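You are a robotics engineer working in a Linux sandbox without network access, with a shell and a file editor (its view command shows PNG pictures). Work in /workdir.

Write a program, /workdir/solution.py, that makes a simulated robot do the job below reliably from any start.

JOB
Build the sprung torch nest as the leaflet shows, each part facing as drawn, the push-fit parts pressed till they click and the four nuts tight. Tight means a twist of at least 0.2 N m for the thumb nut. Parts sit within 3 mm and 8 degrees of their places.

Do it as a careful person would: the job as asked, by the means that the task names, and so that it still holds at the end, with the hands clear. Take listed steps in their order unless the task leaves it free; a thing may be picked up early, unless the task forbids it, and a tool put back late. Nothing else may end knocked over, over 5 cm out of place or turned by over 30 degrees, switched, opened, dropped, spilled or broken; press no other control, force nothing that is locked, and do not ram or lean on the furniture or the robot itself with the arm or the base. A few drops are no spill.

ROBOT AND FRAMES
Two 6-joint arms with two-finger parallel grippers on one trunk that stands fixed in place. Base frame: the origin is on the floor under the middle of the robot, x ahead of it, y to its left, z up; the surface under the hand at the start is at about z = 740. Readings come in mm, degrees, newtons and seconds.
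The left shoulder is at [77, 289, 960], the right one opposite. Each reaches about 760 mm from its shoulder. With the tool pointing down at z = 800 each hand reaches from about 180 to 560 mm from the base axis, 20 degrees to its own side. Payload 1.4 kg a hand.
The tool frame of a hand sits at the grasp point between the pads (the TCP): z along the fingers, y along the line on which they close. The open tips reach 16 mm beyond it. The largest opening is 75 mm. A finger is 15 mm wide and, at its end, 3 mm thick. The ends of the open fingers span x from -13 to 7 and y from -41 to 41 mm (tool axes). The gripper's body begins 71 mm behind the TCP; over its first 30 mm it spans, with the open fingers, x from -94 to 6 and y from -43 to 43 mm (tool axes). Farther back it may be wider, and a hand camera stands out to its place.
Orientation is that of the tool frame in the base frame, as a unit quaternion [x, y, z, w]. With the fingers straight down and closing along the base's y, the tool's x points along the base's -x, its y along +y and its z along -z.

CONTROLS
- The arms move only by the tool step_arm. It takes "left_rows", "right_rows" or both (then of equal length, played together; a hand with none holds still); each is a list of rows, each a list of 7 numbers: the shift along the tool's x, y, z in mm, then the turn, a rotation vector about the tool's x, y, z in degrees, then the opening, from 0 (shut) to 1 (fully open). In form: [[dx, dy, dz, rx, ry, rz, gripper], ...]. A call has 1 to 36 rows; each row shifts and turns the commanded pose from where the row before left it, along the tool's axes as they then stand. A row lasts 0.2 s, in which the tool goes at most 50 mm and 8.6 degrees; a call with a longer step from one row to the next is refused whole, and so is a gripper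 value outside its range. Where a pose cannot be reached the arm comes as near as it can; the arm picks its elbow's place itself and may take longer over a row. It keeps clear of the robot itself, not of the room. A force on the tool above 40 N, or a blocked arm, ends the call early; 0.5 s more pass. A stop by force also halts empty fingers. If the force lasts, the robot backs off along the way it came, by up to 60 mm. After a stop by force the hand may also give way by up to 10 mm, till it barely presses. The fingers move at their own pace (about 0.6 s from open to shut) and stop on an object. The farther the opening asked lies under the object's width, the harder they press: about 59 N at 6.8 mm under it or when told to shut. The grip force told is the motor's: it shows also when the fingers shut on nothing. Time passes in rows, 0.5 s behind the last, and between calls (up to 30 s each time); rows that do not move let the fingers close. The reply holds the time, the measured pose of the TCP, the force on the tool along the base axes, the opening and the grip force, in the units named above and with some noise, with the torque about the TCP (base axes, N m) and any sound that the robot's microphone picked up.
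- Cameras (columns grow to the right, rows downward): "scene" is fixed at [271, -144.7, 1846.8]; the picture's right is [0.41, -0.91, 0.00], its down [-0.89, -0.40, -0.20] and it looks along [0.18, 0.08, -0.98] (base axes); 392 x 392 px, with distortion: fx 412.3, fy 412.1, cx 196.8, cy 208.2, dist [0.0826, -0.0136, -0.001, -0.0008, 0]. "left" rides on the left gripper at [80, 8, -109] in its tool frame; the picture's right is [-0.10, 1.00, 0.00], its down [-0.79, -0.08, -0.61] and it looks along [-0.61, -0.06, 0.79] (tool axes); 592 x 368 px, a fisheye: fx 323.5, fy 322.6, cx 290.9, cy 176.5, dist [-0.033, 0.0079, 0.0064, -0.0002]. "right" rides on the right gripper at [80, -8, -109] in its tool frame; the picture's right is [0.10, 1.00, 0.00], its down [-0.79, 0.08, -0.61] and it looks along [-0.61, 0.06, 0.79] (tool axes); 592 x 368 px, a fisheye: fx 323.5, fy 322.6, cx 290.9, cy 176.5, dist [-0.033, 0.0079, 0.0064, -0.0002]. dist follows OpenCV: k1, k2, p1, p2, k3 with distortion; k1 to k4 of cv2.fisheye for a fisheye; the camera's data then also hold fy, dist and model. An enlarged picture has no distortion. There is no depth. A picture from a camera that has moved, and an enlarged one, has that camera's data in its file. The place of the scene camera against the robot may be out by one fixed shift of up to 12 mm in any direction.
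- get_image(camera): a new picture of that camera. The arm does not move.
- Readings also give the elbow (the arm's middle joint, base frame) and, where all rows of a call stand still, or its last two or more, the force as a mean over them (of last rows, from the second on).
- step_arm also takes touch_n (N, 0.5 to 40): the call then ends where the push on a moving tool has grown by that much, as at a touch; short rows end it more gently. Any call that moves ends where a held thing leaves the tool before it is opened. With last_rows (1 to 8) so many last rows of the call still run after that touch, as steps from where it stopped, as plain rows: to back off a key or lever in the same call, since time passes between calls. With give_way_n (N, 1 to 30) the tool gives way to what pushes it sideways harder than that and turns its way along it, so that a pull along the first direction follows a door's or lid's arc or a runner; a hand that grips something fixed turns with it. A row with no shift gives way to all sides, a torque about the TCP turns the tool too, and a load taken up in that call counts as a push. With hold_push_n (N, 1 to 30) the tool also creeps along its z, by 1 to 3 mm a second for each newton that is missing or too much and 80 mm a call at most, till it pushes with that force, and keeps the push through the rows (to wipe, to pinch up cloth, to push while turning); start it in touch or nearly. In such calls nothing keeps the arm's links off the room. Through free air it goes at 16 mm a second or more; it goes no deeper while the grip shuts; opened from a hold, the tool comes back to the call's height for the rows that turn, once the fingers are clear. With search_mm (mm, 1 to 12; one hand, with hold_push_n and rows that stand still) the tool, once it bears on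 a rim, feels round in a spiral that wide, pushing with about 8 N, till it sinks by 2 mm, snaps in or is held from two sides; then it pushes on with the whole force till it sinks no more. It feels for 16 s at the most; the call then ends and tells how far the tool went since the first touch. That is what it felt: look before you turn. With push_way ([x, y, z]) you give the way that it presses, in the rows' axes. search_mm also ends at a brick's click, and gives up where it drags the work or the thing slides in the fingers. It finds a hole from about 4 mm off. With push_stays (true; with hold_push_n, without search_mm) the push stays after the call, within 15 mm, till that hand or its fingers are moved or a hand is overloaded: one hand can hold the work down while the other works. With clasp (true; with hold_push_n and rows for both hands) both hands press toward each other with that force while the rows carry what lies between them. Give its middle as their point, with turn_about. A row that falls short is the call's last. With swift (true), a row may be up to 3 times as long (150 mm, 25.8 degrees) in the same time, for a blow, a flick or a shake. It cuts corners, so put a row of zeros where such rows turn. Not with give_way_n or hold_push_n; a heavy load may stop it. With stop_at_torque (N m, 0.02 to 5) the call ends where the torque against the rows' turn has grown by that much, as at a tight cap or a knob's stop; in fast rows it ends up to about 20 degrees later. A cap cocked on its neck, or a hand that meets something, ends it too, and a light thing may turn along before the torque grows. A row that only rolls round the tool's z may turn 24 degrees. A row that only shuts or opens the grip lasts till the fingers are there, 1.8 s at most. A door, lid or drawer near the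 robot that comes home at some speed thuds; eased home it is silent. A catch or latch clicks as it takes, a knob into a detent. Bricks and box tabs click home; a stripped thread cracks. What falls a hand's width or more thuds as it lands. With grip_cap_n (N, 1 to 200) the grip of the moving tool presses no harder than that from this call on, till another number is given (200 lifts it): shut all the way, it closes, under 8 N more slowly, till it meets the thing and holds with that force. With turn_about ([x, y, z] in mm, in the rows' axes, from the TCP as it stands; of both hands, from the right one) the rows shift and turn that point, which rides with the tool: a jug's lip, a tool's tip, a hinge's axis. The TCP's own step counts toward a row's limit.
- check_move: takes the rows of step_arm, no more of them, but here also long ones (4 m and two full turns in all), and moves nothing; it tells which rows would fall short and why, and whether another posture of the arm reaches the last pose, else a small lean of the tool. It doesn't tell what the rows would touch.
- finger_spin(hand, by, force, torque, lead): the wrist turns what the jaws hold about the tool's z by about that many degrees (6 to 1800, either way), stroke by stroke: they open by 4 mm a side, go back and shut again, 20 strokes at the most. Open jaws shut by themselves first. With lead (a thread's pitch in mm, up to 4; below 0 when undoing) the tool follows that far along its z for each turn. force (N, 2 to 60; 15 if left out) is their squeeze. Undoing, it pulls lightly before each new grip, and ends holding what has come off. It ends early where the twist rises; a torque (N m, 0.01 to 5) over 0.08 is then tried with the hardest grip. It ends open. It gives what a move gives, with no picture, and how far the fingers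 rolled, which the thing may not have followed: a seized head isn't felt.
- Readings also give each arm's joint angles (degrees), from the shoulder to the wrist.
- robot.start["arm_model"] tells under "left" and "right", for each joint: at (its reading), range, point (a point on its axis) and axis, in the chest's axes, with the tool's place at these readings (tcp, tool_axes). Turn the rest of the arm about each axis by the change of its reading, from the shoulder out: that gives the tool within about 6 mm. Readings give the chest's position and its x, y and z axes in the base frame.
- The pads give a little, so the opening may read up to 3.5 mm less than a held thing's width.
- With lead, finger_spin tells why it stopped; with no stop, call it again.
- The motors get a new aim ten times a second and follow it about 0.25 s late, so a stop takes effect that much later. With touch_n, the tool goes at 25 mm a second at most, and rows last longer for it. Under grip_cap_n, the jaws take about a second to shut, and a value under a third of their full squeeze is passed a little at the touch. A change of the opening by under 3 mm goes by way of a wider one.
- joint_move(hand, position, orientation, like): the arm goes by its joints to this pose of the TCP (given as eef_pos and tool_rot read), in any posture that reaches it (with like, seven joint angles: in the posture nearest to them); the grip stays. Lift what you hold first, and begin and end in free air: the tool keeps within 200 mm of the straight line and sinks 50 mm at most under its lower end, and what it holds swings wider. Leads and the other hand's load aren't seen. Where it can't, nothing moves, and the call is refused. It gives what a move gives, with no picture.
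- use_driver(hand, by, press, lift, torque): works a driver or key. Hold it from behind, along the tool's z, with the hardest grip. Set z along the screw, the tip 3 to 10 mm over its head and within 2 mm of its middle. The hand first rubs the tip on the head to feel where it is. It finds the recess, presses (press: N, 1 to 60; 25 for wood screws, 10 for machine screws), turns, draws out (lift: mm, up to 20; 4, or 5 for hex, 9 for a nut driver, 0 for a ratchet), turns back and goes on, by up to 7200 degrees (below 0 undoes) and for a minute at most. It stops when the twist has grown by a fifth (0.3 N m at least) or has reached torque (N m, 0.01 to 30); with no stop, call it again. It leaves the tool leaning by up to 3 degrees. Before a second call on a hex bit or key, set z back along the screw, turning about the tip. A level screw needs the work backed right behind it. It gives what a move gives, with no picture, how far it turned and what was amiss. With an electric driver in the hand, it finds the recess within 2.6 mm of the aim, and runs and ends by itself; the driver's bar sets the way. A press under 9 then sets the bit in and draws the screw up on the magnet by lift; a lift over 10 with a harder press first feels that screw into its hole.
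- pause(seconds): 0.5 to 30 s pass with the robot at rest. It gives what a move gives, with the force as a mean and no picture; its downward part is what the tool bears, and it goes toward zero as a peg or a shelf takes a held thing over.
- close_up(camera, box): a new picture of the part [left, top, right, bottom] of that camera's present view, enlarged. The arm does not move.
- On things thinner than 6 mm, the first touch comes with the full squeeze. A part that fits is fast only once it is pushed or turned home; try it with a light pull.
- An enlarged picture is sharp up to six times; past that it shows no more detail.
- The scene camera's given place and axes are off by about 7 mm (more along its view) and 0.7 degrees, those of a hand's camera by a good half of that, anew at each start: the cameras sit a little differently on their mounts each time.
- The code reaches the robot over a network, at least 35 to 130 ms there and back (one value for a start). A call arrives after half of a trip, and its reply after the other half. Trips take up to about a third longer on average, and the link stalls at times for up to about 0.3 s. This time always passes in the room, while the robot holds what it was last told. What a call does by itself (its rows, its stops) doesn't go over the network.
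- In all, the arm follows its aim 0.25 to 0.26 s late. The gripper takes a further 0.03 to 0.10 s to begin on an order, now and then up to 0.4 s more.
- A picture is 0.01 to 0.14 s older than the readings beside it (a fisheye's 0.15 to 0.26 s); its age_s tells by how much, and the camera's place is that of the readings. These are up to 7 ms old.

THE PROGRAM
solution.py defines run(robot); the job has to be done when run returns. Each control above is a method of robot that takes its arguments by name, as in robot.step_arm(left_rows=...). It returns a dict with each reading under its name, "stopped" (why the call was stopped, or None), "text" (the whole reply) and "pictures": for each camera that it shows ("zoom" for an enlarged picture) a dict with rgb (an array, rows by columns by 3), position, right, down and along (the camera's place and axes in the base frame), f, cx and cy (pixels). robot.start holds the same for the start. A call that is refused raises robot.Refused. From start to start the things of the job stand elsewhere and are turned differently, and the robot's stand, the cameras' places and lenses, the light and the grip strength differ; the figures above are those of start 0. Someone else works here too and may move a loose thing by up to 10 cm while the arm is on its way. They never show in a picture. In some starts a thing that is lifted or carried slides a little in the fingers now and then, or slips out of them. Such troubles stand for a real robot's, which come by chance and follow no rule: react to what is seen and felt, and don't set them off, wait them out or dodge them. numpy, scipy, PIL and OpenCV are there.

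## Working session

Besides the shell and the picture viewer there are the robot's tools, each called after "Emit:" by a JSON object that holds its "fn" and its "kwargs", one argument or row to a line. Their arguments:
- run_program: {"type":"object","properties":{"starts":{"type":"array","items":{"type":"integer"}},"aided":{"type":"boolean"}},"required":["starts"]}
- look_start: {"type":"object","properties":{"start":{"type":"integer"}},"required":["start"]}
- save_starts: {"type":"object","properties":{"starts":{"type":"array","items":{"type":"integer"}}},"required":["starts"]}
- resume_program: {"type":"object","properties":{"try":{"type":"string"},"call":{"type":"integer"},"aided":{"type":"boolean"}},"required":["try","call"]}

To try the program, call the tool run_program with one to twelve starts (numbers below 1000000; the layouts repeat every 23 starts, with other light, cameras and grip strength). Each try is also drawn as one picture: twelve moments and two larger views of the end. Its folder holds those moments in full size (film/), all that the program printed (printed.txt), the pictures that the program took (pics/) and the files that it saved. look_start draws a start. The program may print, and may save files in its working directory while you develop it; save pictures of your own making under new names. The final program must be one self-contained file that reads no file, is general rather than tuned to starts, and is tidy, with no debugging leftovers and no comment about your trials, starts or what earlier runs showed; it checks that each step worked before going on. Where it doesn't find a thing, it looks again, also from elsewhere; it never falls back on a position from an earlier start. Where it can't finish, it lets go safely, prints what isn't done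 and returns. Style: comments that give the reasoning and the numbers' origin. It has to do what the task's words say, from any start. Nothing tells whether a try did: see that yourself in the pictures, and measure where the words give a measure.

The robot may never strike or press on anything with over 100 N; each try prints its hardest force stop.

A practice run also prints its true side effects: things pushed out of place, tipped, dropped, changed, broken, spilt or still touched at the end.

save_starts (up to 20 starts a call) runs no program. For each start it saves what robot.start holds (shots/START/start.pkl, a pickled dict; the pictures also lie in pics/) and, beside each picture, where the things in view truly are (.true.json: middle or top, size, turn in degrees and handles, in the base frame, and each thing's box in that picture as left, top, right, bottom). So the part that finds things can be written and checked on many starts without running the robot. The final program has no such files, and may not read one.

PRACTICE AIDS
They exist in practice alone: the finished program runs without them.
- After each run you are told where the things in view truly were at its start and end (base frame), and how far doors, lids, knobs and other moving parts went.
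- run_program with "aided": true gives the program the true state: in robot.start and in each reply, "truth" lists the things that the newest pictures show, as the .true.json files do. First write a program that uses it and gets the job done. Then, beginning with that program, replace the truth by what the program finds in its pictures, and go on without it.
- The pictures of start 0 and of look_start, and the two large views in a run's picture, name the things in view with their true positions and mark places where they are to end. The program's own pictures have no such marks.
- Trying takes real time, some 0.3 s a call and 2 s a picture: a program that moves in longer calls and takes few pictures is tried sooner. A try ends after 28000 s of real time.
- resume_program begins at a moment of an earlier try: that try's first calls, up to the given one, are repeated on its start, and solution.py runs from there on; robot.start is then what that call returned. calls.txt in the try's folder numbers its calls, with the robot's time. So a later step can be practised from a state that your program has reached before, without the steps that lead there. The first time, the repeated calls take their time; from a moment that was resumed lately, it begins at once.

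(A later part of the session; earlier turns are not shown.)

```bash
cd /workdir; cat src/70_see.py
```

```text
# ---------------------------------------------------------------- finding things

def likeness(hues, hue):
    """How well colours match a part's, 0 to 1. A colour is given against the bench's as the
    logarithms of red over green, of blue over green, and of green."""
    red, blue, bright = np.moveaxis(hues, -1, 0)
    if hue is None:                     # white: 0.06 redder than the mint bench, and no darker
        return np.clip((red - 0.02) / 0.025, 0, 1) * np.clip((bright + 0.25) / 0.2, 0, 1) * (red < 0.2) * (blue > -0.08)
    off = np.abs(wrap(np.degrees(np.arctan2(blue, red)) - hue))
    band = 7 if -90 < hue < -60 else 14         # brass and yellow lie only 10 degrees apart
    return np.clip((np.hypot(red, blue) - 0.12) / 0.15, 0, 1) * np.clip(2 - 2 * off / band, 0, 1)


def bareness(hues):
    return np.clip((0.05 - hues[..., 0]) / 0.02, 0, 1) * (np.hypot(hues[..., 0], hues[..., 1]) < 0.1)


def log_colours(view):
    L = np.log(view.rgb + 8)
    return np.dstack([L[..., 0] - L[..., 1], L[..., 2] - L[..., 1], L[..., 1]])


class Shot:
    """A hand camera's whole picture, with the posture in which it was taken."""

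    def __init__(self, arm, pic):
        self.arm, self.q, self.view = arm, arm.q.copy(), View(pic)
        self.fingers = gripper_shape(arm.width), inv(arm.mount())
        self.hidden = self.view.silhouette(*self.fingers, 5)

    def camera(self, x=None):
        return self.arm.tool(self.q, x) @ self.arm.mount(x)

    def read(self, P, image):
        """An image's values where these points of the room show, and which of them do show."""
        Y = apply(inv(self.camera()), P)
        u = self.view.pixel(Y)
        shown = self.view.inside(u) & (Y[..., 2] > 20) & (View.sample(self.hidden.astype(np.uint8), u) == 0)
        return View.sample(image, u), shown

    def shows(self, shape, T):
        """The share of a thing's edges that lie in the picture and not behind the hand."""
        return self.read(apply(T, shape.edges[::20, :3]), self.view.rgb)[1].mean()

    def hues(self):
        """Colours against the bench's, which fills most of the space in front of the robot.
        Brightness is taken against the bench nearby, as lamps and shadows vary it."""
        hues = log_colours(self.view)
        values, shown = self.read(plane(300, 700, -300, 300, 12, 0), hues)
        hues -= np.median(values[shown], 0)
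        bare = ((np.hypot(hues[..., 0], hues[..., 1]) < 0.05) & (hues[..., 2] > -0.5)).astype(np.float32)
        hues[..., 2] -= cv2.GaussianBlur(hues[..., 2] * bare, (0, 0), 15) / (cv2.GaussianBlur(bare, (0, 0), 15) + 0.01)
        return hues

    def search(self, shape, T, span, cover=(), scales=(1,), best=2):
        """The best fit of a large thing that may be far from T."""
        fits, cover = [], [self.fingers] + [(s, inv(self.camera()) @ W) for s, W in cover]
        for scale in scales:
            start = inv(self.camera()) @ T
            start[:3, 3] *= scale
            fits += [refine([self.view], shape, S, [30, 30, 30, 6, 6, 6], cover, 8) for S in slide(self.view, shape, start, span, cover, best)]
        return max(fits, key=lambda f: f.share)


def plane(x0, x1, y0, y1, step, height):
    X, Y = np.meshgrid(np.arange(x0, x1, step), np.arange(y0, y1, step), indexing="ij")
    return np.stack([X, Y, np.full(X.shape, TABLE + height)], -1)


class Map:
    """The bench from above as a set of pictures shows it, as far as the arms reach."""
    CELL = 4.0
    AREA = (200, 840, -540, 440, CELL)

    def __init__(self, shots):
        self.shots, self.grid = shots, plane(*self.AREA, 0)
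        self.hues, self.layers = [s.hues() for s in shots], {}

    def hide(self, shape, T):
        """What lies behind a large thing is unknown, not absent."""
        for shot in self.shots:
            shot.hidden |= shot.view.silhouette(shape, inv(shot.camera()) @ T, 2)
        self.layers = {}

    def layer(self, height, measure):
        """The mean of a measure of colour over the pictures that show each cell; near ones count more."""
        if height not in self.layers:
            P = self.grid + UP * height
            reads = [s.read(P, hues) for s, hues in zip(self.shots, self.hues)]
            self.layers[height] = [(values, shown * 300 ** 2 / ((P - s.camera()[:3, 3]) ** 2).sum(-1))
                                   for s, (values, shown) in zip(self.shots, reads)]
        seen = self.layers[height]
        return (sum(measure(values) * w for values, w in seen) / (sum(w for _, w in seen) + 0.15)).astype(np.float32)

    def mean_over(self, layer, inside):
        """The layer's mean over the region inside(x, y) round each cell."""
        k = np.arange(-38, 39) * self.CELL
        region = inside(*np.meshgrid(k, k, indexing="ij")).astype(np.float32)
        return cv2.filter2D(layer, -1, region / region.sum(), borderType=cv2.BORDER_CONSTANT)

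    @staticmethod
    def peaks(score, apart, most):
        tops = np.argwhere(score >= cv2.dilate(score, np.ones((apart, apart))))
        return sorted(map(tuple, tops), key=lambda k: -score[k])[:most]

    def slabs(self, most):
        """Likely poses of the base and the plate: dark oblongs with bright bench round them."""
        dark = self.layer(8, lambda hues: np.clip(-(hues[..., 2] + 0.35) / 0.15, -1, 1))
        yaws, scores = np.arange(0, 180, 6), []
        for yaw in np.radians(yaws):
            def out(x, y):
                return np.maximum(np.abs(x * math.cos(yaw) + y * math.sin(yaw)) - 105, np.abs(y * math.cos(yaw) - x * math.sin(yaw)) - 50)
            scores.append(self.mean_over(dark, lambda x, y: out(x, y) < 0) - self.mean_over(dark, lambda x, y: np.abs(out(x, y) - 24) < 12))
        scores = np.array(scores)
        return [pose(self.grid[k], yaw=yaws[scores[(slice(None), *k)].argmax()]) for k in self.peaks(scores.max(0), 19, most)]

    def candidates(self, kind):
        """Likely places of a small part, best first: its colour stands there at all its heights,
        has bare bench round it and has the part's outline."""
        r = min(kind.radius, np.nanmin(kind.widths) / 2 + 2)
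        inner = r - 7 if kind is RING else 0
        heights = {TUBE: (12, 22, 55, 95), BUSH: (12,), SWITCH: (6, 12)}.get(kind, [z for z in (6, 12, 22) if z < kind.height])
        layers = [self.layer(z, lambda hues: likeness(hues, kind.hue)) for z in heights]
        score = np.min([self.mean_over(m, lambda x, y: (np.hypot(x, y) >= inner) & (np.hypot(x, y) <= r)) for m in layers], 0)
        alike, bare, known = (self.mean_over(m, lambda x, y: np.abs(np.hypot(x, y) - kind.radius - 16) < 8)
                              for m in (layers[0], self.layer(6, bareness), self.layer(6, lambda hues: 1)))
        score = (score - alike * (1.5 if kind is BUSH else 0.5)) * np.clip((bare / (known + 0.01) - 0.2) / 0.35, 0, 1)
        # Caps and washers of another kit have the springs' colours, but match their outline by 0.64 at most.
        least = {RED: 0.68, BLUE: 0.68, RING: 0.6, TUBE: 0.38, BUSH: 0.48}.get(kind, 0.3)
        found = [(self.overlap(kind, pose(self.grid[k])), k) for k in self.peaks(score, 1 + 2 * int(kind.radius / 3), len(kind.seats) + 4)
                 if score[k] > (0.45 if kind.hue is None else 0.18)]
        log(kind.name, [(round(float(m), 2), round(float(score[k]), 2), self.grid[k][:2]) for m, k in found])  #D
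        return [pose(self.grid[k]) for match, k in sorted(found, key=lambda c: -c[0] ** 2 * score[c[1]]) if match > least]

    def overlap(self, kind, T):
        """How well a part's outline matches in the best three pictures that show it: the intersection
        over the union with its colour or, for the tube, which is as white as the walls, its edges."""
        scores = []
        for shot, hues in zip(self.shots, self.hues):
            S = inv(shot.camera()) @ T
            mask = shot.view.silhouette(kind.shape, S)
            if mask.sum() < 60 or (mask & shot.hidden).sum() > 0.25 * mask.sum():
                continue
            if kind is TUBE:
                near = slide(shot.view, kind.shape, S, 8, [shot.fingers])[0]
                fit = refine([shot.view], kind.shape, near, [8, 8, 2, 1, 1, 0.1], [shot.fingers], 4, S)
                scores.append(fit.share * shot.shows(kind.shape, T))
                continue
            x, y, w, h = cv2.boundingRect(mask.astype(np.uint8))
            window = np.s_[max(0, y - 7):y + h + 7, max(0, x - 7):x + w + 7]
            colour = ((likeness(hues[window], kind.hue) > 0.4) & ~shot.hidden[window]).astype(np.float32)
            common = cv2.matchTemplate(colour, mask[y:y + h, x:x + w].astype(np.float32), cv2.TM_CCORR).max()
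            scores.append(common / (mask.sum() + colour.sum() - common))
        return float(np.mean(sorted(scores)[-3:])) if scores else 0.3


class Eyes:
    # Viewpoints for the left hand (place, heading, tilt), mirrored for the right. They stay 190 mm over
    # the bench and no farther out than the shoulders, as nothing is known yet of walls or tall things.
    TOUR = [((300, 240, 950), 0, 3), ((480, 240, 965), 0, 15), ((430, 170, 930), -45, 25), ((490, 60, 965), -15, 22), ((330, 50, 950), -15, 8)]
    DETOUR = [((275, 110, 930), -15, -8), ((400, 130, 930), 45, 8), ((510, 150, 930), 25, 20), ((515, 240, 930), -15, 14),
              ((420, 270, 935), -30, 0), ((330, 250, 930), -70, 0)]

    def __init__(self, robot, arms, bench, go):
        self.robot, self.arms, self.bench, self.belief, self.go = robot, arms, bench, bench.belief, go
        self.lens = {arm: View(robot.start["pictures"][arm.side]) for arm in arms}

    def shot(self, arm):
        return Shot(arm, self.robot.get_image(camera=arm.side)["pictures"][arm.side])

    def zoom(self, arm, P, margin):
        """An enlarged picture of these points of the room; 100 pixels give the most detail there is."""
        lens = self.lens[arm]
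        u = lens.pixel(apply(inv(arm.camera()), P))
        side = int(np.clip(np.ptp(u, axis=0).max() + 2 * margin, 100, lens.size[1]))
        left, top = np.clip((u.min(0) + u.max(0) - side) / 2, 0, lens.size - side).astype(int).tolist()
        return View(self.robot.close_up(camera=arm.side, box=[left, top, left + side, top + side])["pictures"]["zoom"])

    def cover(self, arm, skip=None, held=None, grip=None):
        """What may stand in front of a thing, in the camera's frame."""
        C = inv(arm.camera())
        others = [(shape, C @ T) for shape, T in self.bench.standing(held) if shape is not skip[0] or norm(T - skip[1]) > 1e-6]
        others = [(shape, T) for shape, T in others if norm(T[:3, 3]) < norm((C @ skip[1])[:3, 3]) + 130]
        return others + [(gripper_shape(arm.width), inv(arm.mount()))] + ([(held.kind.shape, inv(arm.mount()) @ grip)] if held else [])

    def tour(self, views):
        shots = []
        for arm, side in zip(self.arms, (1, -1)):
            for (x, y, z), heading, tilt in views:
                self.go(arm, pose((x, side * y, z), attitude(side * heading, tilt)), arm.FULL)
                shots.append(self.shot(arm))
        return shots

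    def survey(self):
        """Calibrates both arms and finds the kit."""
        for arm in self.arms:
            view, fingers, T = self.lens[arm], gripper_shape(arm.width), inv(arm.mount())
            fits = [refine([view], fingers, S, [5, 5, 5, 0.3, 0.3, 0.3], (), 8, T) for S in slide(view, fingers, T, 35, (), 4)]
            self.belief.learn(lambda x: inv(arm.mount(x)), max(fits, key=lambda f: f.share))
        shots = self.tour(self.TOUR)
        if not self.calibrate(shots):
            shots += self.tour(self.DETOUR)
            if not self.calibrate(shots):
                raise Trouble("the nest base is not to be seen")
        self.find_front(shots)
        if not self.take_stock(shots):
            self.take_stock(shots + self.tour(self.DETOUR))

    def survey_again(self):
        """Finds the loose parts anew, after one of them was not where it had been."""
        shots = self.tour(self.TOUR)
        self.bench.things[:] = [t for t in self.bench.things if t.fitted]
        if not self.take_stock(shots):
            self.take_stock(shots + self.tour(self.DETOUR))

    def learn_base(self, shot, fit, gate=40.0):
        return self.belief.learn(lambda x: inv(shot.camera(x)) @ self.belief.base(x), fit, gate)

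    def calibrate(self, shots):
        """The base is a known shape on a level bench: each picture of it tells how that arm errs."""
        starts = []
        for arm in self.arms:
            own = [s for s in shots if s.arm is arm]
            tries = [(s, s.search(BASE, T, 40, scales=(0.93, 1, 1.07), best=1)) for T in Map(own).slabs(2)
                     for s in sorted(own, key=lambda s: -s.shows(BASE, T))[:2]]
            starts.append(max(tries, key=lambda t: t[1].share * t[0].shows(BASE, t[0].camera() @ t[1].T)))
        log('first fits', [f.share for _, f in starts])  #D
        if min(fit.share for _, fit in starts) < 0.6:           # the plate matches the base's edges by 0.45
            return False
        self.belief.put_base(starts[0][0].camera() @ starts[0][1].T, Belief.LOOSE)
        for first, fit in starts:
            if abs(wrap(yaw_of(first.camera() @ fit.T) - yaw_of(self.belief.base()))) > 90:
                fit = first.search(BASE, first.camera() @ fit.T @ pose(yaw=180), 4, best=1)
            self.learn_base(first, fit)
            for shot in sorted((s for s in shots if s.arm is first.arm and s is not first), key=lambda s: -s.shows(BASE, self.belief.base())):
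                self.belief.fade(shot.arm, math.inf)
                if shot.shows(BASE, self.belief.base()) > 0.6:
                    fit = shot.search(BASE, self.belief.base(), 25)
                    if fit.share > 0.55:
                        self.learn_base(shot, fit)
                    log('  base', shot.arm.side, round(fit.share, 2), round(self.belief.surprise))  #D
            self.belief.fade(first.arm, math.inf)
        return True

    def find_front(self, shots):
        """The front is the long side with the white label in its middle."""
        scores = []
        for B in (self.belief.base(), self.belief.base() @ pose(yaw=180)):
            ratios = []
            for shot in shots:
                eye = apply(inv(B), shot.camera()[:3, 3]) - [0, -52, 8]
                values, shown = shot.read(apply(B, [(x, -52, z) for x in np.linspace(-80, 80, 41) for z in (5, 8, 11)]), shot.view.tint[..., 0].copy())
                if -eye[1] > 0.25 * norm(eye) and shown.mean() > 0.9:
                    values = values.reshape(41, 3).max(1)
                    ratios.append(np.median(values[15:26]) / np.median(np.r_[values[:8], values[-8:]]))
            scores.append(max(ratios) if ratios else 1.4)       # a side not seen may well be the one
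        log('front', scores)  #D
        if scores[1] > scores[0]:
            self.belief.x[50] += math.pi

    def find_plate(self, chart):
        fits = []
        for T in chart.slabs(3):
            if norm(T[:3, 3] - self.belief.base()[:3, 3]) > 80:
                for shot in sorted(chart.shots, key=lambda s: -s.shows(PLATE.shape, T) / norm(s.camera()[:3, 3] - T[:3, 3]) ** 0.5)[:2]:
                    fits += [(shot, shot.search(PLATE.shape, T @ pose(yaw=a), 12, best=1)) for a in (0, 180)]
        shot, fit = max(fits, key=lambda f: f[1].share, default=(None, Fit(None)))
        if fit.share < 0.45:
            return []
        W = shot.camera() @ fit.T
        return [pose((*W[:2, 3], TABLE), yaw=yaw_of(W) + (0 if big_boss_side(shot.view, fit.T) > 0 else 180))]

    def take_stock(self, shots):
        """Enters the parts that these pictures show and that aren't known yet. True if none is missing."""
        chart, things = Map(shots), self.bench.things
        for shape, T in self.bench.standing():
            chart.hide(shape, T)
        for kind in (PLATE, TUBE, RING, SENSOR, SWITCH, BUFFER, RED, BLUE, NUT, BUSH):      # large ones hide small ones
            missing = len(kind.seats) - sum(t.kind is kind for t in things)
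            for T in [] if not missing else self.find_plate(chart) if kind is PLATE else chart.candidates(kind):
                if missing and self.bench.gaps(T[None, :3, 3] + UP * 12)[0] > 8:
                    things.append(Thing(kind, T))
                    things[-1].looked_at = kind is PLATE
                    missing -= 1
                    if kind.radius > 19:
                        chart.hide(kind.shape, T)
        self.bench.fence_in()
        log('stock', [(t.kind.name, t.T[:2, 3]) for t in things])  #D
        return len(things) == sum(len(kind.seats) for kind in LEAFLET)

    def locate(self, arm, thing):
        """Measures a loose thing that the hand hovers over. False if it isn't where it should be."""
        kind, C = thing.kind, arm.camera()
        prior, cover = inv(C) @ thing.T, self.cover(arm, (kind.shape, thing.T))
        rough = 1 if not thing.looked_at else 0.5
        if kind is PLATE:
            view = self.shot(arm).view
        else:
            view = self.zoom(arm, apply(thing.T, np.vstack(kind.shape.skins)), 36 * rough)
        span = 32 * rough * view.focal[0] / View.BARE
        starts = []
        for yaw in range(0, 360, 15) if kind in (SWITCH, SENSOR) and not thing.looked_at else (0,):
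            for scale in (0.95, 1, 1.05) if kind.round and not thing.looked_at else (1,):
                T = prior @ pose(yaw=yaw)
                T[:3, 3] *= scale
                starts += [(S, score, T) for S, score in slide(view, kind.shape, T, span, cover[-1:], 1, True, 18)]
        slack = [15, 15, 3, 1, 1, 10 if kind in (SWITCH, SENSOR, PLATE) else 0.1]
        fits = [refine([view], kind.shape, S, slack, cover, 4, pose(prior[:3, 3], T[:3, :3])) for S, _, T in sorted(starts, key=lambda s: -s[1])[:8]]
        fit = max(fits, key=lambda f: f.share)
        W = C @ fit.T
        log('locate', kind.name, np.array([f.share for f in fits]), W[:3, 3] - thing.T[:3, 3], 'z', round(W[2, 3] - TABLE, 1), 'yaw', round(yaw_of(W)), 'lean', round(lean_of(W), 1))  #D
        show('locate', view, [(kind.shape, fit.T, cover)], dict(kind=kind.name, C=C, prior=prior, T=fit.T, width=arm.width, mount=arm.mount()))  #D
        if fit.share < 0.4:
            return False
        thing.T = pose(W[:3, 3], yaw=yaw_of(W) if kind in (SWITCH, SENSOR, PLATE) else yaw_of(thing.T))
        thing.looked_at = True
        return True

    def in_hand(self, arm, thing, grip, views=None, touching=False):
        """Where the held thing sits in the tool's frame; it may have slid between the pads."""
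        kind, M = thing.kind, inv(arm.mount())
        views = views or [self.shot(arm).view if kind is PLATE else self.zoom(arm, apply(arm.tool() @ grip, np.vstack(kind.shape.skins)), 12)]
        cover = [(gripper_shape(arm.width), M)]
        starts, zoom = [M @ grip], views[0].focal[0] / View.BARE
        for scale in (0.97, 1, 1.03):
            starts += slide(views[0], kind.shape, pose(scale * starts[0][:3, 3], starts[0][:3, :3]), 9 * zoom, cover, 2, steps=14)
        # The part stood upright when it was grasped, which tells its turn better than a grazing view does.
        slack = [3, 3, 3, 1, 1, 1] if kind is PLATE else [3, 3, 3, 0.5, 0.5, 0.5]
        fits = [refine(views, kind.shape, S, slack, cover, 2, starts[0]) for S in starts]
        fit = max(fits, key=lambda f: f.share - 0.012 * norm((f.T - starts[0])[:3, 3]))
        # A socket's edges spoil the measure of distance, so the old one stands unless the part has slid.
        ray = unit(starts[0][:3, 3])
        if touching and norm(np.cross(ray, fit.T[:3, 3])) < 1.2:
            fit.T[:3, 3] *= norm(starts[0][:3, 3]) / norm(fit.T[:3, 3])
        log('in hand', kind.name, round(fit.share, 2), mmdeg(inv(grip) @ inv(M) @ fit.T))  #D
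        show('hand', views[0], [(kind.shape, fit.T, cover)], dict(kind=kind.name, C=arm.camera(), prior=M @ grip, T=fit.T, width=arm.width, mount=arm.mount()))  #D
        return inv(M) @ fit.T if fit.share > 0.35 else None

    def sight(self, arm, spot, held=None, grip=None, touching=False):
        """Measures the nest from where the hand is, with a close look at these points of it.
        Gives the pictures and the held thing's pose in the tool's frame."""
        shot, W, shape = self.shot(arm), self.belief.base(), self.bench.nest()
        P = apply(W, spot)
        if held and held.kind is not PLATE:
            skin = np.vstack(held.kind.shape.skins)
            P = np.vstack([P, apply(arm.tool() @ grip, skin[skin[:, 2] < 40])])
        views = [self.zoom(arm, P, 12), shot.view]
        if held:
            grip = self.in_hand(arm, held, grip, views if held.kind.radius > 19 else views[:1], touching)
            if grip is None:
                raise Slipped(f"the {held.kind.name} is not between the fingers")
        cover, prior = self.cover(arm, (shape, W), held, grip), inv(arm.camera()) @ W
        starts = [prior] + slide(shot.view, shape, prior, 14, cover, 1)
        fit = max((refine(views[1:], shape, S, [6, 6, 4, 1.5, 1.5, 1.5], cover, 10, prior) for S in starts), key=lambda f: f.share)
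        fit = refine(views, shape, fit.T, [6, 6, 4, 1.5, 1.5, 1.5], cover, 1.2, prior)
        log('sight', round(fit.share, 2), mmdeg(inv(prior) @ fit.T))  #D
        show('sight', views[1], [(shape, fit.T, cover)], dict(T=fit.T)); show('sightz', views[0], [(shape, fit.T, cover)])  #D
        if fit.share < 0.4:
            raise Trouble("the nest is not where it was")
        self.belief.loosen(0.3, 0.1)
        self.learn_base(shot, fit, math.inf)
        log('  surprise', round(self.belief.surprise), mmdeg(inv(inv(arm.camera()) @ self.belief.base()) @ fit.T))  #D
        return views, grip

    def examine(self, arm, thing):
        """How far a fitted part is from where it should be, as a pose in its own frame; None if it isn't there."""
        kind = thing.kind
        views, _ = self.sight(arm, apply(thing.T, np.vstack(kind.shape.skins)))
        views = views if kind.radius > 19 else views[:1]
        prior, cover = inv(arm.camera()) @ self.bench.where(thing), self.cover(arm, (kind.shape, self.bench.where(thing)))
        slack = [1.5, 1.5, 3, 1, 1, 1] if kind is PLATE else [0.4, 0.4, 4, 1, 1, 0.1 if kind.round else 2]
        fit = max((refine(views, kind.shape, prior @ pose(UP * z), slack, cover, 2.5, prior) for z in (0, -2, 2, 4, 6.5)), key=lambda f: f.share)
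        log('examine', kind.name, round(fit.share, 2), mmdeg(inv(prior) @ fit.T))  #D
        show('examine', views[0], [(kind.shape, fit.T, cover)], dict(kind=kind.name, C=arm.camera(), prior=prior, T=fit.T, width=arm.width, mount=arm.mount()))  #D
        return inv(prior) @ fit.T if fit.share > 0.4 else None


def big_boss_side(view, T):
    """Positive if the plate's wider boss is at +x of its pose T: only it is bright 19.5 mm from its middle."""
    a = np.linspace(0, 2 * math.pi, 24, endpoint=False)
    ring = np.c_[19.5 * np.cos(a), 19.5 * np.sin(a), np.full(24, 16.5)]
    right, left = (View.sample(view.tint, view.pixel(apply(T, ring + [x, 0, 0])))[:, 0] for x in (52, -52))
    return np.percentile(right, 30) - np.percentile(left, 30)
```

```bash
cd /workdir; cat src/30_view.py src/40_kin.py; cat dev/core.py dev/harness.py dev/lg.py dev/data.py dev/dims.py dev/t16.py dev/ed.py
```

```text
# ---------------------------------------------------------------- pictures and pose fitting

class View:
    """One picture with its lens. Points are in the camera's frame: x right, y down, z along."""
    BARE = 323.5                    # focal length of a hand camera's own picture, from the task

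    def __init__(self, pic):
        self.focal = np.array([pic["f"], pic.get("fy", pic["f"])])
        self.centre = np.array([pic["cx"], pic["cy"]])
        self.model, self.dist = pic.get("model"), pic.get("dist")
        self.given = pose(pic["position"], Rotation.from_matrix(np.c_[pic["right"], pic["down"], pic["along"]]).as_matrix())
        self.rgb = cv2.GaussianBlur(pic["rgb"].astype(np.float32), (0, 0), 0.7)
        self.size = np.array(self.rgb.shape[1::-1])
        # Brightness and two colour differences. Colour counts for more, as shadows leave it alone.
        mix = np.array([[0.3, 0.5, 0.2], [1.2, -1.2, 0], [0, -1.2, 1.2]], np.float32)
        self.tint = cv2.transform(self.rgb, mix)

    def pixel(self, Y):
        if self.model == "fisheye":
            r = np.maximum(np.hypot(Y[..., 0], Y[..., 1]), 1e-9)
            a = np.arctan2(r, Y[..., 2])
            xy = Y[..., :2] * (a * np.polyval([*self.dist[::-1], 1], a * a) / r)[..., None]
        else:
            xy = Y[..., :2] / np.maximum(Y[..., 2:], 1e-3)
            if self.dist is not None:
                k1, k2, p1, p2, k3 = self.dist
                x, y, r2 = xy[..., 0], xy[..., 1], (xy ** 2).sum(-1)
                s = np.polyval([k3, k2, k1, 1], np.minimum(r2, 2))
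                xy = np.stack([x * s + 2 * p1 * x * y + p2 * (r2 + 2 * x * x),
                               y * s + p1 * (r2 + 2 * y * y) + 2 * p2 * x * y], -1)
        return xy * self.focal + self.centre

    def ray(self, u):
        """Unit rays of pixels: the lens law undone by iteration."""
        want = (np.asarray(u, float) - self.centre) / self.focal
        xy = want.copy()
        for _ in range(8):
            if self.model == "fisheye":
                a = np.linalg.norm(xy, axis=-1, keepdims=True)
                Y = np.concatenate([xy * np.sinc(a / math.pi), np.cos(a)], -1)
            else:
                Y = np.concatenate([xy, np.ones_like(xy[..., :1])], -1)
            xy = xy + want - (self.pixel(Y) - self.centre) / self.focal
        return unit(Y)

    def inside(self, u, margin=2):
        return ((u >= margin) & (u <= self.size - 1 - margin)).all(-1)

    @staticmethod
    def sample(image, u):
        flat = u.reshape(-1, 2).astype(np.float32)
        rows = np.vstack([flat, np.zeros((-len(flat) % 512, 2), np.float32)]).reshape(-1, 512, 2)
        out = cv2.remap(image, rows, None, cv2.INTER_LINEAR, borderMode=cv2.BORDER_REPLICATE)
        return out.reshape(-1, *image.shape[2:])[:len(flat)].reshape(*u.shape[:-1], *image.shape[2:])

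    def silhouette(self, shape, T, grow=0):
        """The pixels that a shape at pose T covers, made wider by grow pixels."""
        mask = np.zeros(self.rgb.shape[:2], np.uint8)
        for skin in shape.skins:
            Y = apply(T, skin)
            Y = Y[unit(Y)[:, 2] > 0.05]
            if len(Y) > 2:
                cv2.fillConvexPoly(mask, cv2.convexHull(np.round(self.pixel(Y)).astype(np.int32)), 1)
        return cv2.dilate(mask, np.ones((2 * grow + 1,) * 2, np.uint8)) > 0

    def trace(self, shape, T, cover=(), most=500):
        """The visible edge points of a shape at pose T: points, pixels, inward normals, tones, weights.
        cover lists the (shape, pose) of things that may stand in front; they get 1.5 mm of margin."""
        eye = inv(T)[:3, 3]
        E = shape.outline(eye)
        Y = apply(T, E[:, :3])
        keep = (Y[:, 2] > 20) & self.inside(self.pixel(Y), 3)
        E = E[keep][::max(1, keep.sum() // (2 * most))]
        E = E[~shape.hides(eye, E[:, :3])]
        for other, To in cover:
            E = E[~other.hides(inv(To)[:3, 3], apply(inv(To) @ T, E[:, :3]), 1.5)]
        u = self.pixel(apply(T, E[:, :3]))
        along = self.pixel(apply(T, E[:, :3] + 0.1 * E[:, 3:6])) - u
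        n = unit(along)[:, ::-1] * [1, -1]
        n *= np.where(((self.pixel(apply(T, E[:, :3] + 0.1 * E[:, 6:9])) - u) * n).sum(1) < 0, -1, 1)[:, None]
        # An edge seen end on crowds its points together: they count by the length that shows.
        length = np.linalg.norm(along, axis=1)
        weight = E[:, 10] * np.minimum(1, length / max(np.median(length), 1e-9)) if len(E) else length
        return E[:, :3], u, n, E[:, 9], weight

    def contrast(self, u, n, tone, steps):
        """Strength of an edge at each of these steps along each normal, in grey levels a pixel."""
        at = u[:, None] + steps[:, None] * n[:, None]
        slope = (self.sample(self.tint, at + 0.75 * n[:, None]) - self.sample(self.tint, at - 0.75 * n[:, None])) / 1.5
        return np.linalg.norm(slope, axis=-1) * (slope[..., 0] * tone[:, None] >= 0)


class Fit:
    """A fitted pose in the camera's frame, the share of the edges that were found where it puts
    them, and the information matrix of a nudge in the shape's own frame."""

    def __init__(self, T, share=0.0, info=None):
        self.T, self.share, self.info = T, share, np.zeros((6, 6)) if info is None else info


def refine(views, shape, T, slack, cover=(), reach=4.0, prior=None):
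    """Moves a shape till its edges lie on those of the pictures, all from one camera place.
    slack: expected error of the prior pose, three mm and three degrees in the shape's frame.
    reach: how far from the edges T may be, in pixels of the bare camera."""
    prior = T if prior is None else prior
    hold = np.diag(1 / np.r_[slack[:3], np.radians(slack[3:])] ** 2)
    fit = Fit(T)
    for far in [reach * k for k in (1, 0.7, 0.45, 0.3, 0.2) if reach * k > 1] + [1.0, 0.7, 0.7]:
        rows = []
        for view in views:
            P, u, n, tone, weight = view.trace(shape, T, cover)
            if len(P) < 8:
                continue
            zoom = view.focal[0] / View.BARE
            span = max(2.0, far * zoom)
            steps = np.arange(-span - 0.5, span + 0.6, 0.5)
            g = view.contrast(u, n, tone, steps)
            # The strongest peak wins, with a leaning to near ones; a parabola gives its exact place.
            peak = (g[:, 1:-1] >= g[:, :-2]) & (g[:, 1:-1] > g[:, 2:])
            vote = np.sqrt(g[:, 1:-1]) * peak * np.exp(-0.7 * (steps[1:-1] / span) ** 2)
            k, i = vote.argmax(1) + 1, np.arange(len(g))
            lo, mid, hi = g[i, k - 1], g[i, k], g[i, k + 1]
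            s = steps[k] + 0.25 * (lo - hi) / np.minimum(lo - 2 * mid + hi, -1e-6)
            seen = np.clip((mid - 1.5) / 4, 0, 1) * (vote.max(1) > 0)      # grain reaches about 1.5
            Y = apply(T, P)
            pull = np.stack([((view.pixel(Y + 0.01 * T[:3, a]) - u) * n).sum(1) / 0.01 for a in range(3)], 1)
            # Points of one picture err together, so a whole picture counts as some 40 of them.
            sigma = 0.25 + 0.09 * zoom
            rows.append((np.c_[pull, np.cross(P, pull)] / sigma, s * (seen > 0) / sigma, seen, weight,
                         weight * min(1, 40 / weight.sum()), np.full(len(s), max(1.2, 0.3 * span / sigma))))
        if not rows:
            return Fit(T)
        A, r, seen, weight, count, scale = (np.concatenate(c) for c in zip(*rows))
        off, x = six(inv(prior) @ T), np.zeros(6)
        for _ in range(4):
            w = count * seen / (1 + ((r - A @ x) / scale) ** 2) ** 2
            info = A.T @ (A * w[:, None])
            x = np.linalg.solve(info + hold, A.T @ (w * r) - hold @ off)
        T = T @ nudge(x)
        fit = Fit(T, float((weight * np.minimum(1, 2 * seen) * (np.abs(r - A @ x) < 2.2)).sum() / weight.sum()), info)
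    return fit


def slide(view, shape, T, span, cover=(), best=1, scored=False, steps=28):
    """Finds a shape up to span pixels from where T puts it: its outline is slid over the picture.
    Gives the best few poses, each T swung about the camera."""
    _, u, n, tone, weight = view.trace(shape, T, cover, 5 * steps)
    if len(u) < 8:
        return [(T, 0.0) if scored else T]
    step = max(1.0, span / steps)
    soft = cv2.GaussianBlur(view.tint, (0, 0), 0.6 * step)
    grid = np.arange(-span, span + 0.1, step)
    d = np.stack(np.meshgrid(grid, grid), -1)
    at = u + d[:, :, None]
    slope = view.sample(soft, at + step * n) - view.sample(soft, at - step * n)
    g = np.linalg.norm(slope, axis=-1) * (slope[..., 0] * tone >= 0)
    score = ((g / (g + 15)) * view.inside(at) * weight).sum(-1).astype(np.float32)
    tops = np.argwhere(score >= cv2.dilate(score, np.ones((5, 5))))
    tops = sorted(tops, key=lambda k: -score[tuple(k)])[:best]
    mid = view.ray(u.mean(0))
    poses = [pose(R=turn(np.cross(mid, view.ray(u.mean(0) + d[tuple(k)])))) @ T for k in tops]
    return [(S, score[tuple(k)] / weight.sum()) for S, k in zip(poses, tops)] if scored else poses
# ---------------------------------------------------------------- arm geometry

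def spin(axis, a):
    """Rotation matrices about one coordinate axis for an array of angles."""
    i, j = (axis + 1) % 3, (axis + 2) % 3
    R = np.zeros(np.shape(a) + (3, 3))
    R[..., axis, axis] = 1
    R[..., i, i] = R[..., j, j] = np.cos(a)
    R[..., j, i] = np.sin(a)
    R[..., i, j] = -R[..., j, i]
    return R


class Links:
    """An arm in closed form, with its lengths taken from the robot's own arm model. The joints are
    swivel, shoulder, elbow (0 when straight), wrist pitch, wrist yaw and roll, in radians."""
    # The stated ranges (the bent forearm moves two of them by 14 degrees) less 4 degrees for friction.
    # The swivel stays over the bench; the elbow is neither straight nor folded against the trunk.
    LOW = np.radians([-75, -60, 10, -70, -84, -114])
    HIGH = np.radians([75, 110, 135, 98, 84, 114])

    def __init__(self, model, chest):
        P = np.array(model["point"])[[0, 1, 3, 4, 5, 6]] + chest
        A = unit(np.array(model["axis"])[[0, 1, 3, 4, 5, 6]])
        self.foot = np.r_[P[0, :2], P[1, 2]]
        wrist = P[5] + A[5] * ((P[4] - P[5]) @ A[5])        # where the last two axes cross

        def across(v):
            return norm(v - A[1] * (v @ A[1]))
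        self.lengths = np.array([across(P[1] - self.foot), across(P[2] - P[1]), across(P[3] - P[2]), across(wrist - P[3])])
        self.tcp = np.array(model["tool_axes"]) @ (np.array(model["tcp"]) + chest - wrist)

    def chain(self, q):
        """The tool's pose and its Jacobian (mm and radians a radian, base axes)."""
        swivel = spin(2, q[0])
        slopes = np.r_[math.pi / 2, np.cumsum(q[1:4])]
        P = self.foot + np.cumsum(self.lengths[:, None] * np.c_[np.sin(slopes), np.zeros(4), np.cos(slopes)], 0) @ swivel.T
        pitched = swivel @ spin(1, slopes[3])
        R = pitched @ spin(0, q[4]) @ spin(2, q[5])
        p = P[3] + R @ self.tcp
        axes = np.array([UP, *[swivel[:, 1]] * 3, pitched[:, 0], R[:, 2]])
        return pose(p, R), np.vstack([np.cross(axes, p - np.array([self.foot, *P, P[3]])).T, axes.T])

    def solve(self, T):
        """Joints for an array of poses; out of reach, the elbow comes out negative."""
        W = T[..., :3, 3] - T[..., :3, :3] @ self.tcp - self.foot
        swivel = np.arctan2(W[..., 1], W[..., 0])
        Q = spin(2, -swivel) @ T[..., :3, :3]
        slope = np.arctan2(Q[..., 0, 2], Q[..., 2, 2]) % (2 * math.pi)
        l0, l1, l2, l3 = self.lengths
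        r, z = np.hypot(W[..., 0], W[..., 1]) - l0 - l3 * np.sin(slope), W[..., 2] - l3 * np.cos(slope)
        bend = (r * r + z * z - l1 * l1 - l2 * l2) / (2 * l1 * l2)
        elbow = np.arccos(np.clip(bend, -1, 1))
        shoulder = np.arctan2(r, z) - np.arctan2(l2 * np.sin(elbow), l1 + l2 * np.cos(elbow))
        return np.stack([swivel, shoulder, np.where(bend > 1, 1 - bend, elbow), slope - shoulder - elbow,
                         -np.arcsin(np.clip(Q[..., 1, 2], -1, 1)), np.arctan2(Q[..., 1, 0], Q[..., 1, 1])], -1)

    @classmethod
    def room(cls, q):
        """Degrees left to the nearest joint limit."""
        return np.degrees(np.minimum(q - cls.LOW, cls.HIGH - q).min(-1))


class Belief:
    """A Kalman filter for where the hands truly are. Each arm has 24 unknowns: joint offsets, sag
    of the three pitch joints, a shift of the whole arm, the camera's seat, and a remainder that
    holds only near the present posture. The last three unknowns are the nest base's place."""
    OFFSET, SAG, SHIFT, SEAT, REST = slice(0, 6), slice(6, 9), slice(9, 12), slice(12, 18), slice(18, 24)
    SPREAD = np.r_[np.radians([0.5, 0.7, 0.7, 3, 2, 2, 0.5, 0.5, 0.5]), [12] * 3,
                   [5] * 3, np.radians([0.3] * 3), [1.0] * 3, np.radians([0.2] * 3)]
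    LOOSE = np.array([60.0, 60.0, 0.3])        # how little is known of a base that is newly found

    def __init__(self):
        self.x = np.zeros(51)
        self.P = np.diag(np.r_[self.SPREAD, self.SPREAD, self.LOOSE] ** 2)

    def base(self, x=None):
        x = self.x if x is None else x
        return pose((x[48], x[49], TABLE), yaw=math.degrees(x[50]))

    def put_base(self, B, spread):
        self.x[48:] = B[0, 3], B[1, 3], math.radians(yaw_of(B))
        self.P[48:], self.P[:, 48:] = 0, 0
        self.P[48:, 48:] = np.diag(np.square(spread))

    def loosen(self, mm, degrees):
        """The base may have been pushed by about so much."""
        self.P[48:, 48:] += np.diag([mm, mm, math.radians(degrees)]) ** 2

    def fade(self, arm, angle):
        """The remainder is forgotten as the joints travel; 0.6 rad is about a hand's width of travel.
        Even the least move stirs the play in the gears."""
        i = np.arange(18, 24) + arm.first
        keep = 0.85 * math.exp(-angle / 0.6)
        self.x[i] *= keep
        self.P[i] *= keep
        self.P[:, i] *= keep
        self.P[i, i] += (1 - keep ** 2) * self.SPREAD[self.REST] ** 2

    def learn(self, predict, fit, gate=40.0):
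        """Takes in a fit whose pose predict(x) should give. False if it is too unlikely."""
        x = self.x.copy()
        noise = np.linalg.inv(fit.info + np.eye(6) * 1e-4) + np.diag([0.1] * 3 + [5e-4] * 3) ** 2
        for _ in range(3):
            r = six(inv(fit.T) @ predict(x))
            H = np.stack([(six(inv(fit.T) @ predict(x + 1e-5 * e)) - r) / 1e-5 for e in np.eye(51)], 1)
            miss = -r - H @ (self.x - x)
            S = H @ self.P @ H.T + noise
            K = np.linalg.solve(S, H @ self.P).T
            x = self.x + K @ miss
            if np.abs(r[:3]).max() < 3:
                break
        self.surprise = float(miss @ np.linalg.solve(S, miss))
        if self.surprise > gate:
            return False
        self.x, self.P = x, self.P - K @ S @ K.T
        return True


class Limb:
    """An arm's geometry with the errors that the belief holds for it."""

    def __init__(self, side, start, belief):
        self.side, self.belief, self.first = side, belief, 0 if side == "left" else 24
        self.links = Links(start["arm_model"][side], np.array(start["chest position"]))
        self.seat = inv(self.read_pose(start)) @ View(start["pictures"][side]).given
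        self.q = self.links.solve(self.read_pose(start))

    def read_pose(self, reply):
        return pose(reply[self.side + "_eef_pos"], Rotation.from_quat(reply[self.side + "_tool_rot"]).as_matrix())

    def errors(self, x=None):
        return (self.belief.x if x is None else x)[self.first:self.first + 24]

    @staticmethod
    def slant(q, e):
        """Joint errors at q: the offsets, and sag by how level the link behind each joint lies."""
        d = np.broadcast_to(e[Belief.OFFSET], q.shape).copy()
        d[..., 1:4] += e[Belief.SAG] * np.sin(np.cumsum(q[..., 1:4], -1))
        return d

    def tool(self, q=None, x=None):
        """The tool's true pose at these joint readings."""
        q, e = self.q if q is None else q, self.errors(x)
        return shifted(self.links.chain(q + self.slant(q, e))[0], e[Belief.SHIFT]) @ nudge(e[Belief.REST])

    def mount(self, x=None):
        return self.seat @ nudge(self.errors(x)[Belief.SEAT])

    def camera(self, x=None):
        return self.tool(x=x) @ self.mount(x)

    def joints(self, T):
        """The joint readings that put the tool truly at T (an array of poses)."""
        e = self.errors()
        T = T @ inv(nudge(e[Belief.REST]))
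        T[..., :3, 3] -= e[Belief.SHIFT]
        q = self.links.solve(T)
        return q - self.slant(q - self.slant(q, e), e)
import glob,os,pickle,sys
_d=os.path.dirname(os.path.abspath(__file__))
for _f in sorted(glob.glob(_d+'/../src/*.py')):
    exec(compile(open(_f).read(),_f,'exec'))
from mont import mont
np.set_printoptions(precision=2,suppress=True,linewidth=170)
def draw(view,items,scale=1,crop=None,flip=True):
    im=np.clip(view.rgb[:,:,::-1],0,255).astype(np.uint8).copy()
    if scale!=1: im=cv2.resize(im,None,fx=scale,fy=scale,interpolation=cv2.INTER_CUBIC)
    for it in items:
        sh,T=it[:2]; cover=it[2] if len(it)>2 else ()
        _,u,n,_,_=view.trace(sh,T,cover,300)
        for x,y in np.round((u+.5)*scale-.5).astype(int): im[y,x]=(255,0,255)
    return im[::-1,::-1].copy() if flip else im
import time as _time
STATE=dict(t=0,n=0,k=0,show=False,t0=_time.time())
def log(*a): print('[%d %.0fs r%.0f c%.0f]'%(STATE['n'],STATE['t'],_time.time()-STATE['t0'],_time.process_time()),*a)
def mmdeg(T): x=six(T); return np.r_[x[:3],np.degrees(x[3:])].round(1)
def describe(arm,T):
    z=T[:3,2]; y=T[:3,1]; h=math.degrees(math.atan2(-y[0],y[1])); t=math.degrees(math.atan2(z[0]*math.cos(math.radians(h))+z[1]*math.sin(math.radians(h)),-z[2]))
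    return '(%.0f,%.0f) h%.0f t%.0f q%s'%(T[0,3],T[1,3],h,t,np.degrees(arm.joints(T[None])[0]).round().astype(int))
def show(name,view,items,data=None):
    if not STATE['show']: return
    os.makedirs('dbg',exist_ok=True); base='dbg/%04d_%s'%(STATE['n'],name)
    cv2.imwrite(base+'.jpg',draw(view,items),[1,85])
    if data is not None: pickle.dump(data,open(base+'.pkl','wb'))
def spy(job,tw):
    if not STATE.get('spy') or tw<0.14: return ''
    r=job.robot.get_image(camera='scene'); 
    return [(t['centre'],t['yaw']) for t in r.get('truth',[]) if 'nut' in t['name'] and t['centre'][2]>790 or 'base' in t['name']]
from core import *
import core,time,io,traceback
class Spy:
    def __init__(s,robot,n=0): s.r=robot; s.start=robot.start; s.n=n; s.last=robot.start; s.f=open('texts.txt','w',buffering=1)
    def __getattr__(s,k):
        def call(**a):
            s.n+=1; r=getattr(s.r,k)(**a); s.last=r; core.STATE['t']=r.get('time',core.STATE['t']); core.STATE['n']=s.n
            s.f.write('#%d %s %s\n%s\n'%(s.n,k,{x:(len(v) if x.endswith('rows') else v) for x,v in a.items()},r['text'])); return r
        return call
GLOB={id(k):('k',i) for i,k in enumerate(LEAFLET)}; GLOB.update({id(k.shape):('s',i) for i,k in enumerate(LEAFLET)})
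def save(job,name):
    class P(pickle.Pickler):
        def persistent_id(s,o): return ('r',0) if isinstance(o,Spy) else GLOB.get(id(o))
    with open('ck_%04d_%s.pkl'%(job.robot.n,name.replace(' ','_')),'wb') as f: P(f).dump(job)
def load(path,robot):
    class U(pickle.Unpickler):
        def persistent_load(s,p): return robot if p[0]=='r' else LEAFLET[p[1]] if p[0]=='k' else LEAFLET[p[1]].shape
    return U(open(path,'rb')).load()
def begin(robot,resume=None):
    sys.stdout=open('out.txt','w',buffering=1); core.STATE['show']=True
    if resume:
        f=glob.glob('/workdir/runs/%s/ck_%04d_*.pkl'%resume)[0]; job=load(f,Spy(robot,resume[1])); fresh=Job.__new__(Job)
        for a in job.arms:
            for k,v in dict(weight=0.0,burden=np.zeros(3)).items(): a.__dict__.setdefault(k,v)
        for t in job.bench.things:
            if hasattr(t,'host'): t.fitted=t.host is not None; del t.host
        return job
    return Job(Spy(robot))
def todo(job):
    for kind in LEAFLET:
        for seat in kind.seats:
            if not any(t.kind is kind and t.fitted and norm(t.T[:2,3]-seat[:2,3])<9 for t in job.bench.things): yield kind,seat
def truth(job,*names):
    r=job.robot.get_image(camera='scene')
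    return [(t['name'],t['centre'],t['yaw'],t.get('tilt')) for t in r.get('truth',[]) if any(n in t['name'] for n in names)]
import sys,re
# lg.py run [from-call] [to-call]: one compact line per leg
f='/workdir/runs/%s/out.txt'%sys.argv[1]; a=int(sys.argv[2]) if len(sys.argv)>2 else 0; b=int(sys.argv[3]) if len(sys.argv)>3 else 1e9
out=''
def v(s): return [float(x) for x in re.findall(r'-?\d+\.?\d*(?:e[-+]?\d+)?',s)]
for l in open(f):
    m=re.match(r'\[(\d+) (\d+)s r\d+ c\d+\]\s+(.*)',l)
    if not m:
        if l.strip() and not l.startswith(' '): out+='\n'+l.strip()[:200]
        continue
    n,t,r=int(m[1]),m[2],m[3]
    if not a<=n<=b: continue
    snd=''.join('♪'+s[:12] for s in re.findall(r"'([^']+)'",r.split('] [')[-1])) if r.endswith("']") else ''
    if r.startswith('leg'): out+='\n%d %ss '%(n,t)+re.sub(r' q\[[^]]*\]','',r[4:])+' |'
    elif r.startswith('locate'): x=v(r); out+=' L%.2f'%max(v(r.split(']')[0]))
    elif r.startswith('seen'): x=v(r); out+=' (%.1f,%.1f,c%.1f,%.0f°)%s'%(x[0],x[1],x[6],(x[3]**2+x[4]**2+x[5]**2)**.5,snd)
    elif r.startswith('down'): out+=' down%.1f%s'%(v(r)[2],snd)
    elif r.startswith('pressed'): x=v(r); out+=' P%d:%.1f%s'%(x[0],x[3],snd)
    elif r.startswith('examine'): x=v(r); out+=' E%.2f/z%.1f'%(x[0],x[3])
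    elif r.startswith('twist'): out+=' %.2f'%v(r)[0]
    elif r.startswith('SEATED'): out+=' SEATED'
    elif r.startswith('in hand'):
        x=v(r); d=(x[1]**2+x[2]**2+x[3]**2)**.5
        if d>1.5 or x[0]<.5: out+=' h%.2f/%.1f'%(x[0],d)
    elif r.startswith('sight'):
        x=v(r); d=(x[1]**2+x[2]**2+x[3]**2)**.5
        if d>5 or x[0]<.55: out+=' s%.2f/%.1f'%(x[0],d)
    elif r.startswith(('surprise','at grasp','width','base','first fits','front')) or re.match(r'[a-z ]+ \[(\(|\])',r) and not r.startswith('stock'): pass
    elif r.startswith('stock'): out+='\n%d %ss stock %d'%(n,t,r.count('array'))
    else: out+=' '+r[:110]
print(out)
from core import *
import json
def pictures(run):
    d='/workdir/runs/%s/'%run
    calls=[l.split() for l in open(d+'texts.txt') if l.startswith('#')]
    ns=[int(c[0][1:]) for c in calls if c[1] in('get_image','close_up')]
    fs=[f for f in sorted(glob.glob(d+'pics/*.png'),key=lambda f:int(os.path.basename(f).split('_')[0])) if not os.path.basename(f).startswith('000')]
    assert len(ns)==len(fs),(len(ns),len(fs))
    return dict(zip(ns,fs))
def view(f):
    p=json.load(open(f[:-4]+'.json')); p['rgb']=cv2.imread(f)[:,:,::-1]; return View(p)
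KIND={k.name:k for k in LEAFLET}
def sights(run):
    P=pictures(run); out=[]
    for f in sorted(glob.glob('/workdir/runs/%s/dbg/*_sight.pkl'%run)):
        n=int(os.path.basename(f)[:4]); s=pickle.load(open(f,'rb')); h=f.replace('_sight','_hand')
        h=pickle.load(open(h,'rb')) if os.path.exists(h) else None
        out.append(dict(run=run,n=n,whole=view(P[n-1]),zoom=view(P[n]),B=s['T'],hand=h,s=s))
    return out
def cover_of(d,held=True):
    h=d['hand']; return [(gripper_shape(h['width']),inv(h['mount']))]+([(KIND[h['kind']].shape,h['T'])] if held else [])
from core import *
def dimfit(make,D,free,obs,iters=4,far=1.2,slack=(30,30,30,8,8,8),sig=2.0):
    """obs: list of [views,T,cover,(slack,prior)]; joint least squares for the dimensions"""
    D={k:v+(np.random.rand()*.02 if k in free else 0) for k,v in D.items()}; D0=dict(D)
    for it in range(iters):
        sh=make(D); alts=[make({**D,k:D[k]+1e-5}) for k in free]
        H=np.eye(len(free))/sig**2; g=np.array([(D0[k]-D[k])/sig**2 for k in free]); shares=[]
        for o in obs:
            sl,pr=(o[3],o[4]) if len(o)>3 else (slack,None)
            f=refine(o[0],sh,o[1],sl,o[2],2.0,pr); o[1]=T=f.T; shares.append(f.share); AA=[];rr=[];ww=[]
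            for v in o[0]:
                P,u,n,tone,w=v.trace(sh,T,o[2]); 
                dP=[v.trace(a,T,o[2])[0] for a in alts]
                if any(len(x)!=len(P) for x in dP) or len(P)<8: continue
                zoom=v.focal[0]/323.5; span=max(2,far*zoom); steps=np.arange(-span-.5,span+.6,.25); G=v.contrast(u,n,tone,steps)
                peak=(G[:,1:-1]>=G[:,:-2])&(G[:,1:-1]>G[:,2:]); vote=np.sqrt(G[:,1:-1])*peak*np.exp(-.7*(steps[1:-1]/span)**2); k=vote.argmax(1)+1
                s=steps[k]; seen=np.clip((G[np.arange(len(k)),k]-1.5)/4,0,1)*(vote.max(1)>0); sg=.25+.09*zoom
                Y=apply(T,P); pull=np.stack([((v.pixel(Y+.01*T[:3,a])-u)*n).sum(1)/.01 for a in range(3)],1)
                AA.append(np.c_[pull,np.cross(P,pull),np.stack([((x-P)*pull).sum(1)/1e-5 for x in dP],1)]/sg); rr.append(s/sg); ww.append(w*seen/(1+(s/sg/2.5)**2)**2*min(1,100/w.sum()))
            if not AA: continue
            A=np.vstack(AA); r=np.concatenate(rr); w=np.concatenate(ww); N=A.T@(A*w[:,None]); b=A.T@(w*r)
            hold=np.diag(1/np.r_[sl[:3],np.radians(sl[3:])]**2); N[:6,:6]+=hold
            if pr is not None: b[:6]-=hold@six(inv(pr)@T)
            K=np.linalg.solve(N[:6,:6],N[:6,6:]); H+=N[6:,6:]-N[6:,:6]@K; g+=b[6:]-K.T@b[:6]
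        x=np.linalg.solve(H,g)
        for k,dx in zip(free,x): D[k]+=dx
    sd=np.sqrt(np.diag(np.linalg.inv(H)))
    print('share %.2f'%np.mean(shares),' '.join('%s=%.2f(%.2f)'%(k,D[k],e) for k,e in zip(free,sd)))
    return D
from data import *
from dims import *
def make(D):
    s=Shape().drum(11,D['f'],15.4).drum(D['rs'],1.5,8,weight=.5)
    return s.circle(D['rt'],D['zt']).circle(11,D['f']).circle(D['rh'],16).circle(D['rb'],0,weight=.5)
obs=[]
for run in ('026_start0','029_start1'):
  P=pictures(run)
  for f in sorted(glob.glob('../runs/%s/dbg/*_locate.pkl'%run)+glob.glob('../runs/%s/dbg/*_hand.pkl'%run)):
    h=pickle.load(open(f,'rb'))
    if h['kind']!='guide bush': continue
    n=int(os.path.basename(f)[:4]); v=view(P[n]); cover=[(gripper_shape(h['width']),inv(h['mount']))]
    sh=make(dict(f=8,rs=6,rt=10.6,zt=16,rh=4.3,rb=5.2)); pr=h['prior'] if 'locate' in f else h['T']
    fits=[]
    for sc in (.96,.98,1,1.02,1.04):
        T=pose(h['T'][:3,3]*sc,pr[:3,:3]); fits+=[refine([v],sh,S,(9,9,9,.7,.7,.1),cover,2,T) for S in slide(v,sh,T,30,cover,2)]
    b=max(fits,key=lambda f:f.share); print(n,round(b.share,2),mmdeg(inv(h['T'])@b.T))
    obs.append([[v],b.T,cover,(9,9,9,.7,.7,.1),b.T])
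D=dimfit(make,dict(f=8,rs=6,rt=10.6,zt=16,rh=4.3,rb=5.2),['f','rs','rt','zt','rh','rb'],obs,iters=4)
sh=make(D)
mont([draw(o[0][0],[(sh,o[1],o[2])],1) for o in obs],'../v/a.png',4,.7)
def sub(f,a,b,n=1):
    f='/workdir/src/'+f if '/' not in f else f
    s=open(f).read(); assert s.count(a)>=1,(f,a); open(f,'w').write(s.replace(a,b) if n==0 else s.replace(a,b,n))
def between(f,a,b,new):
    f='/workdir/src/'+f if '/' not in f else f
    s=open(f).read(); i=s.index(a); j=s.index(b,i) if b else len(s); open(f,'w').write(s[:i]+new+s[j:])
```

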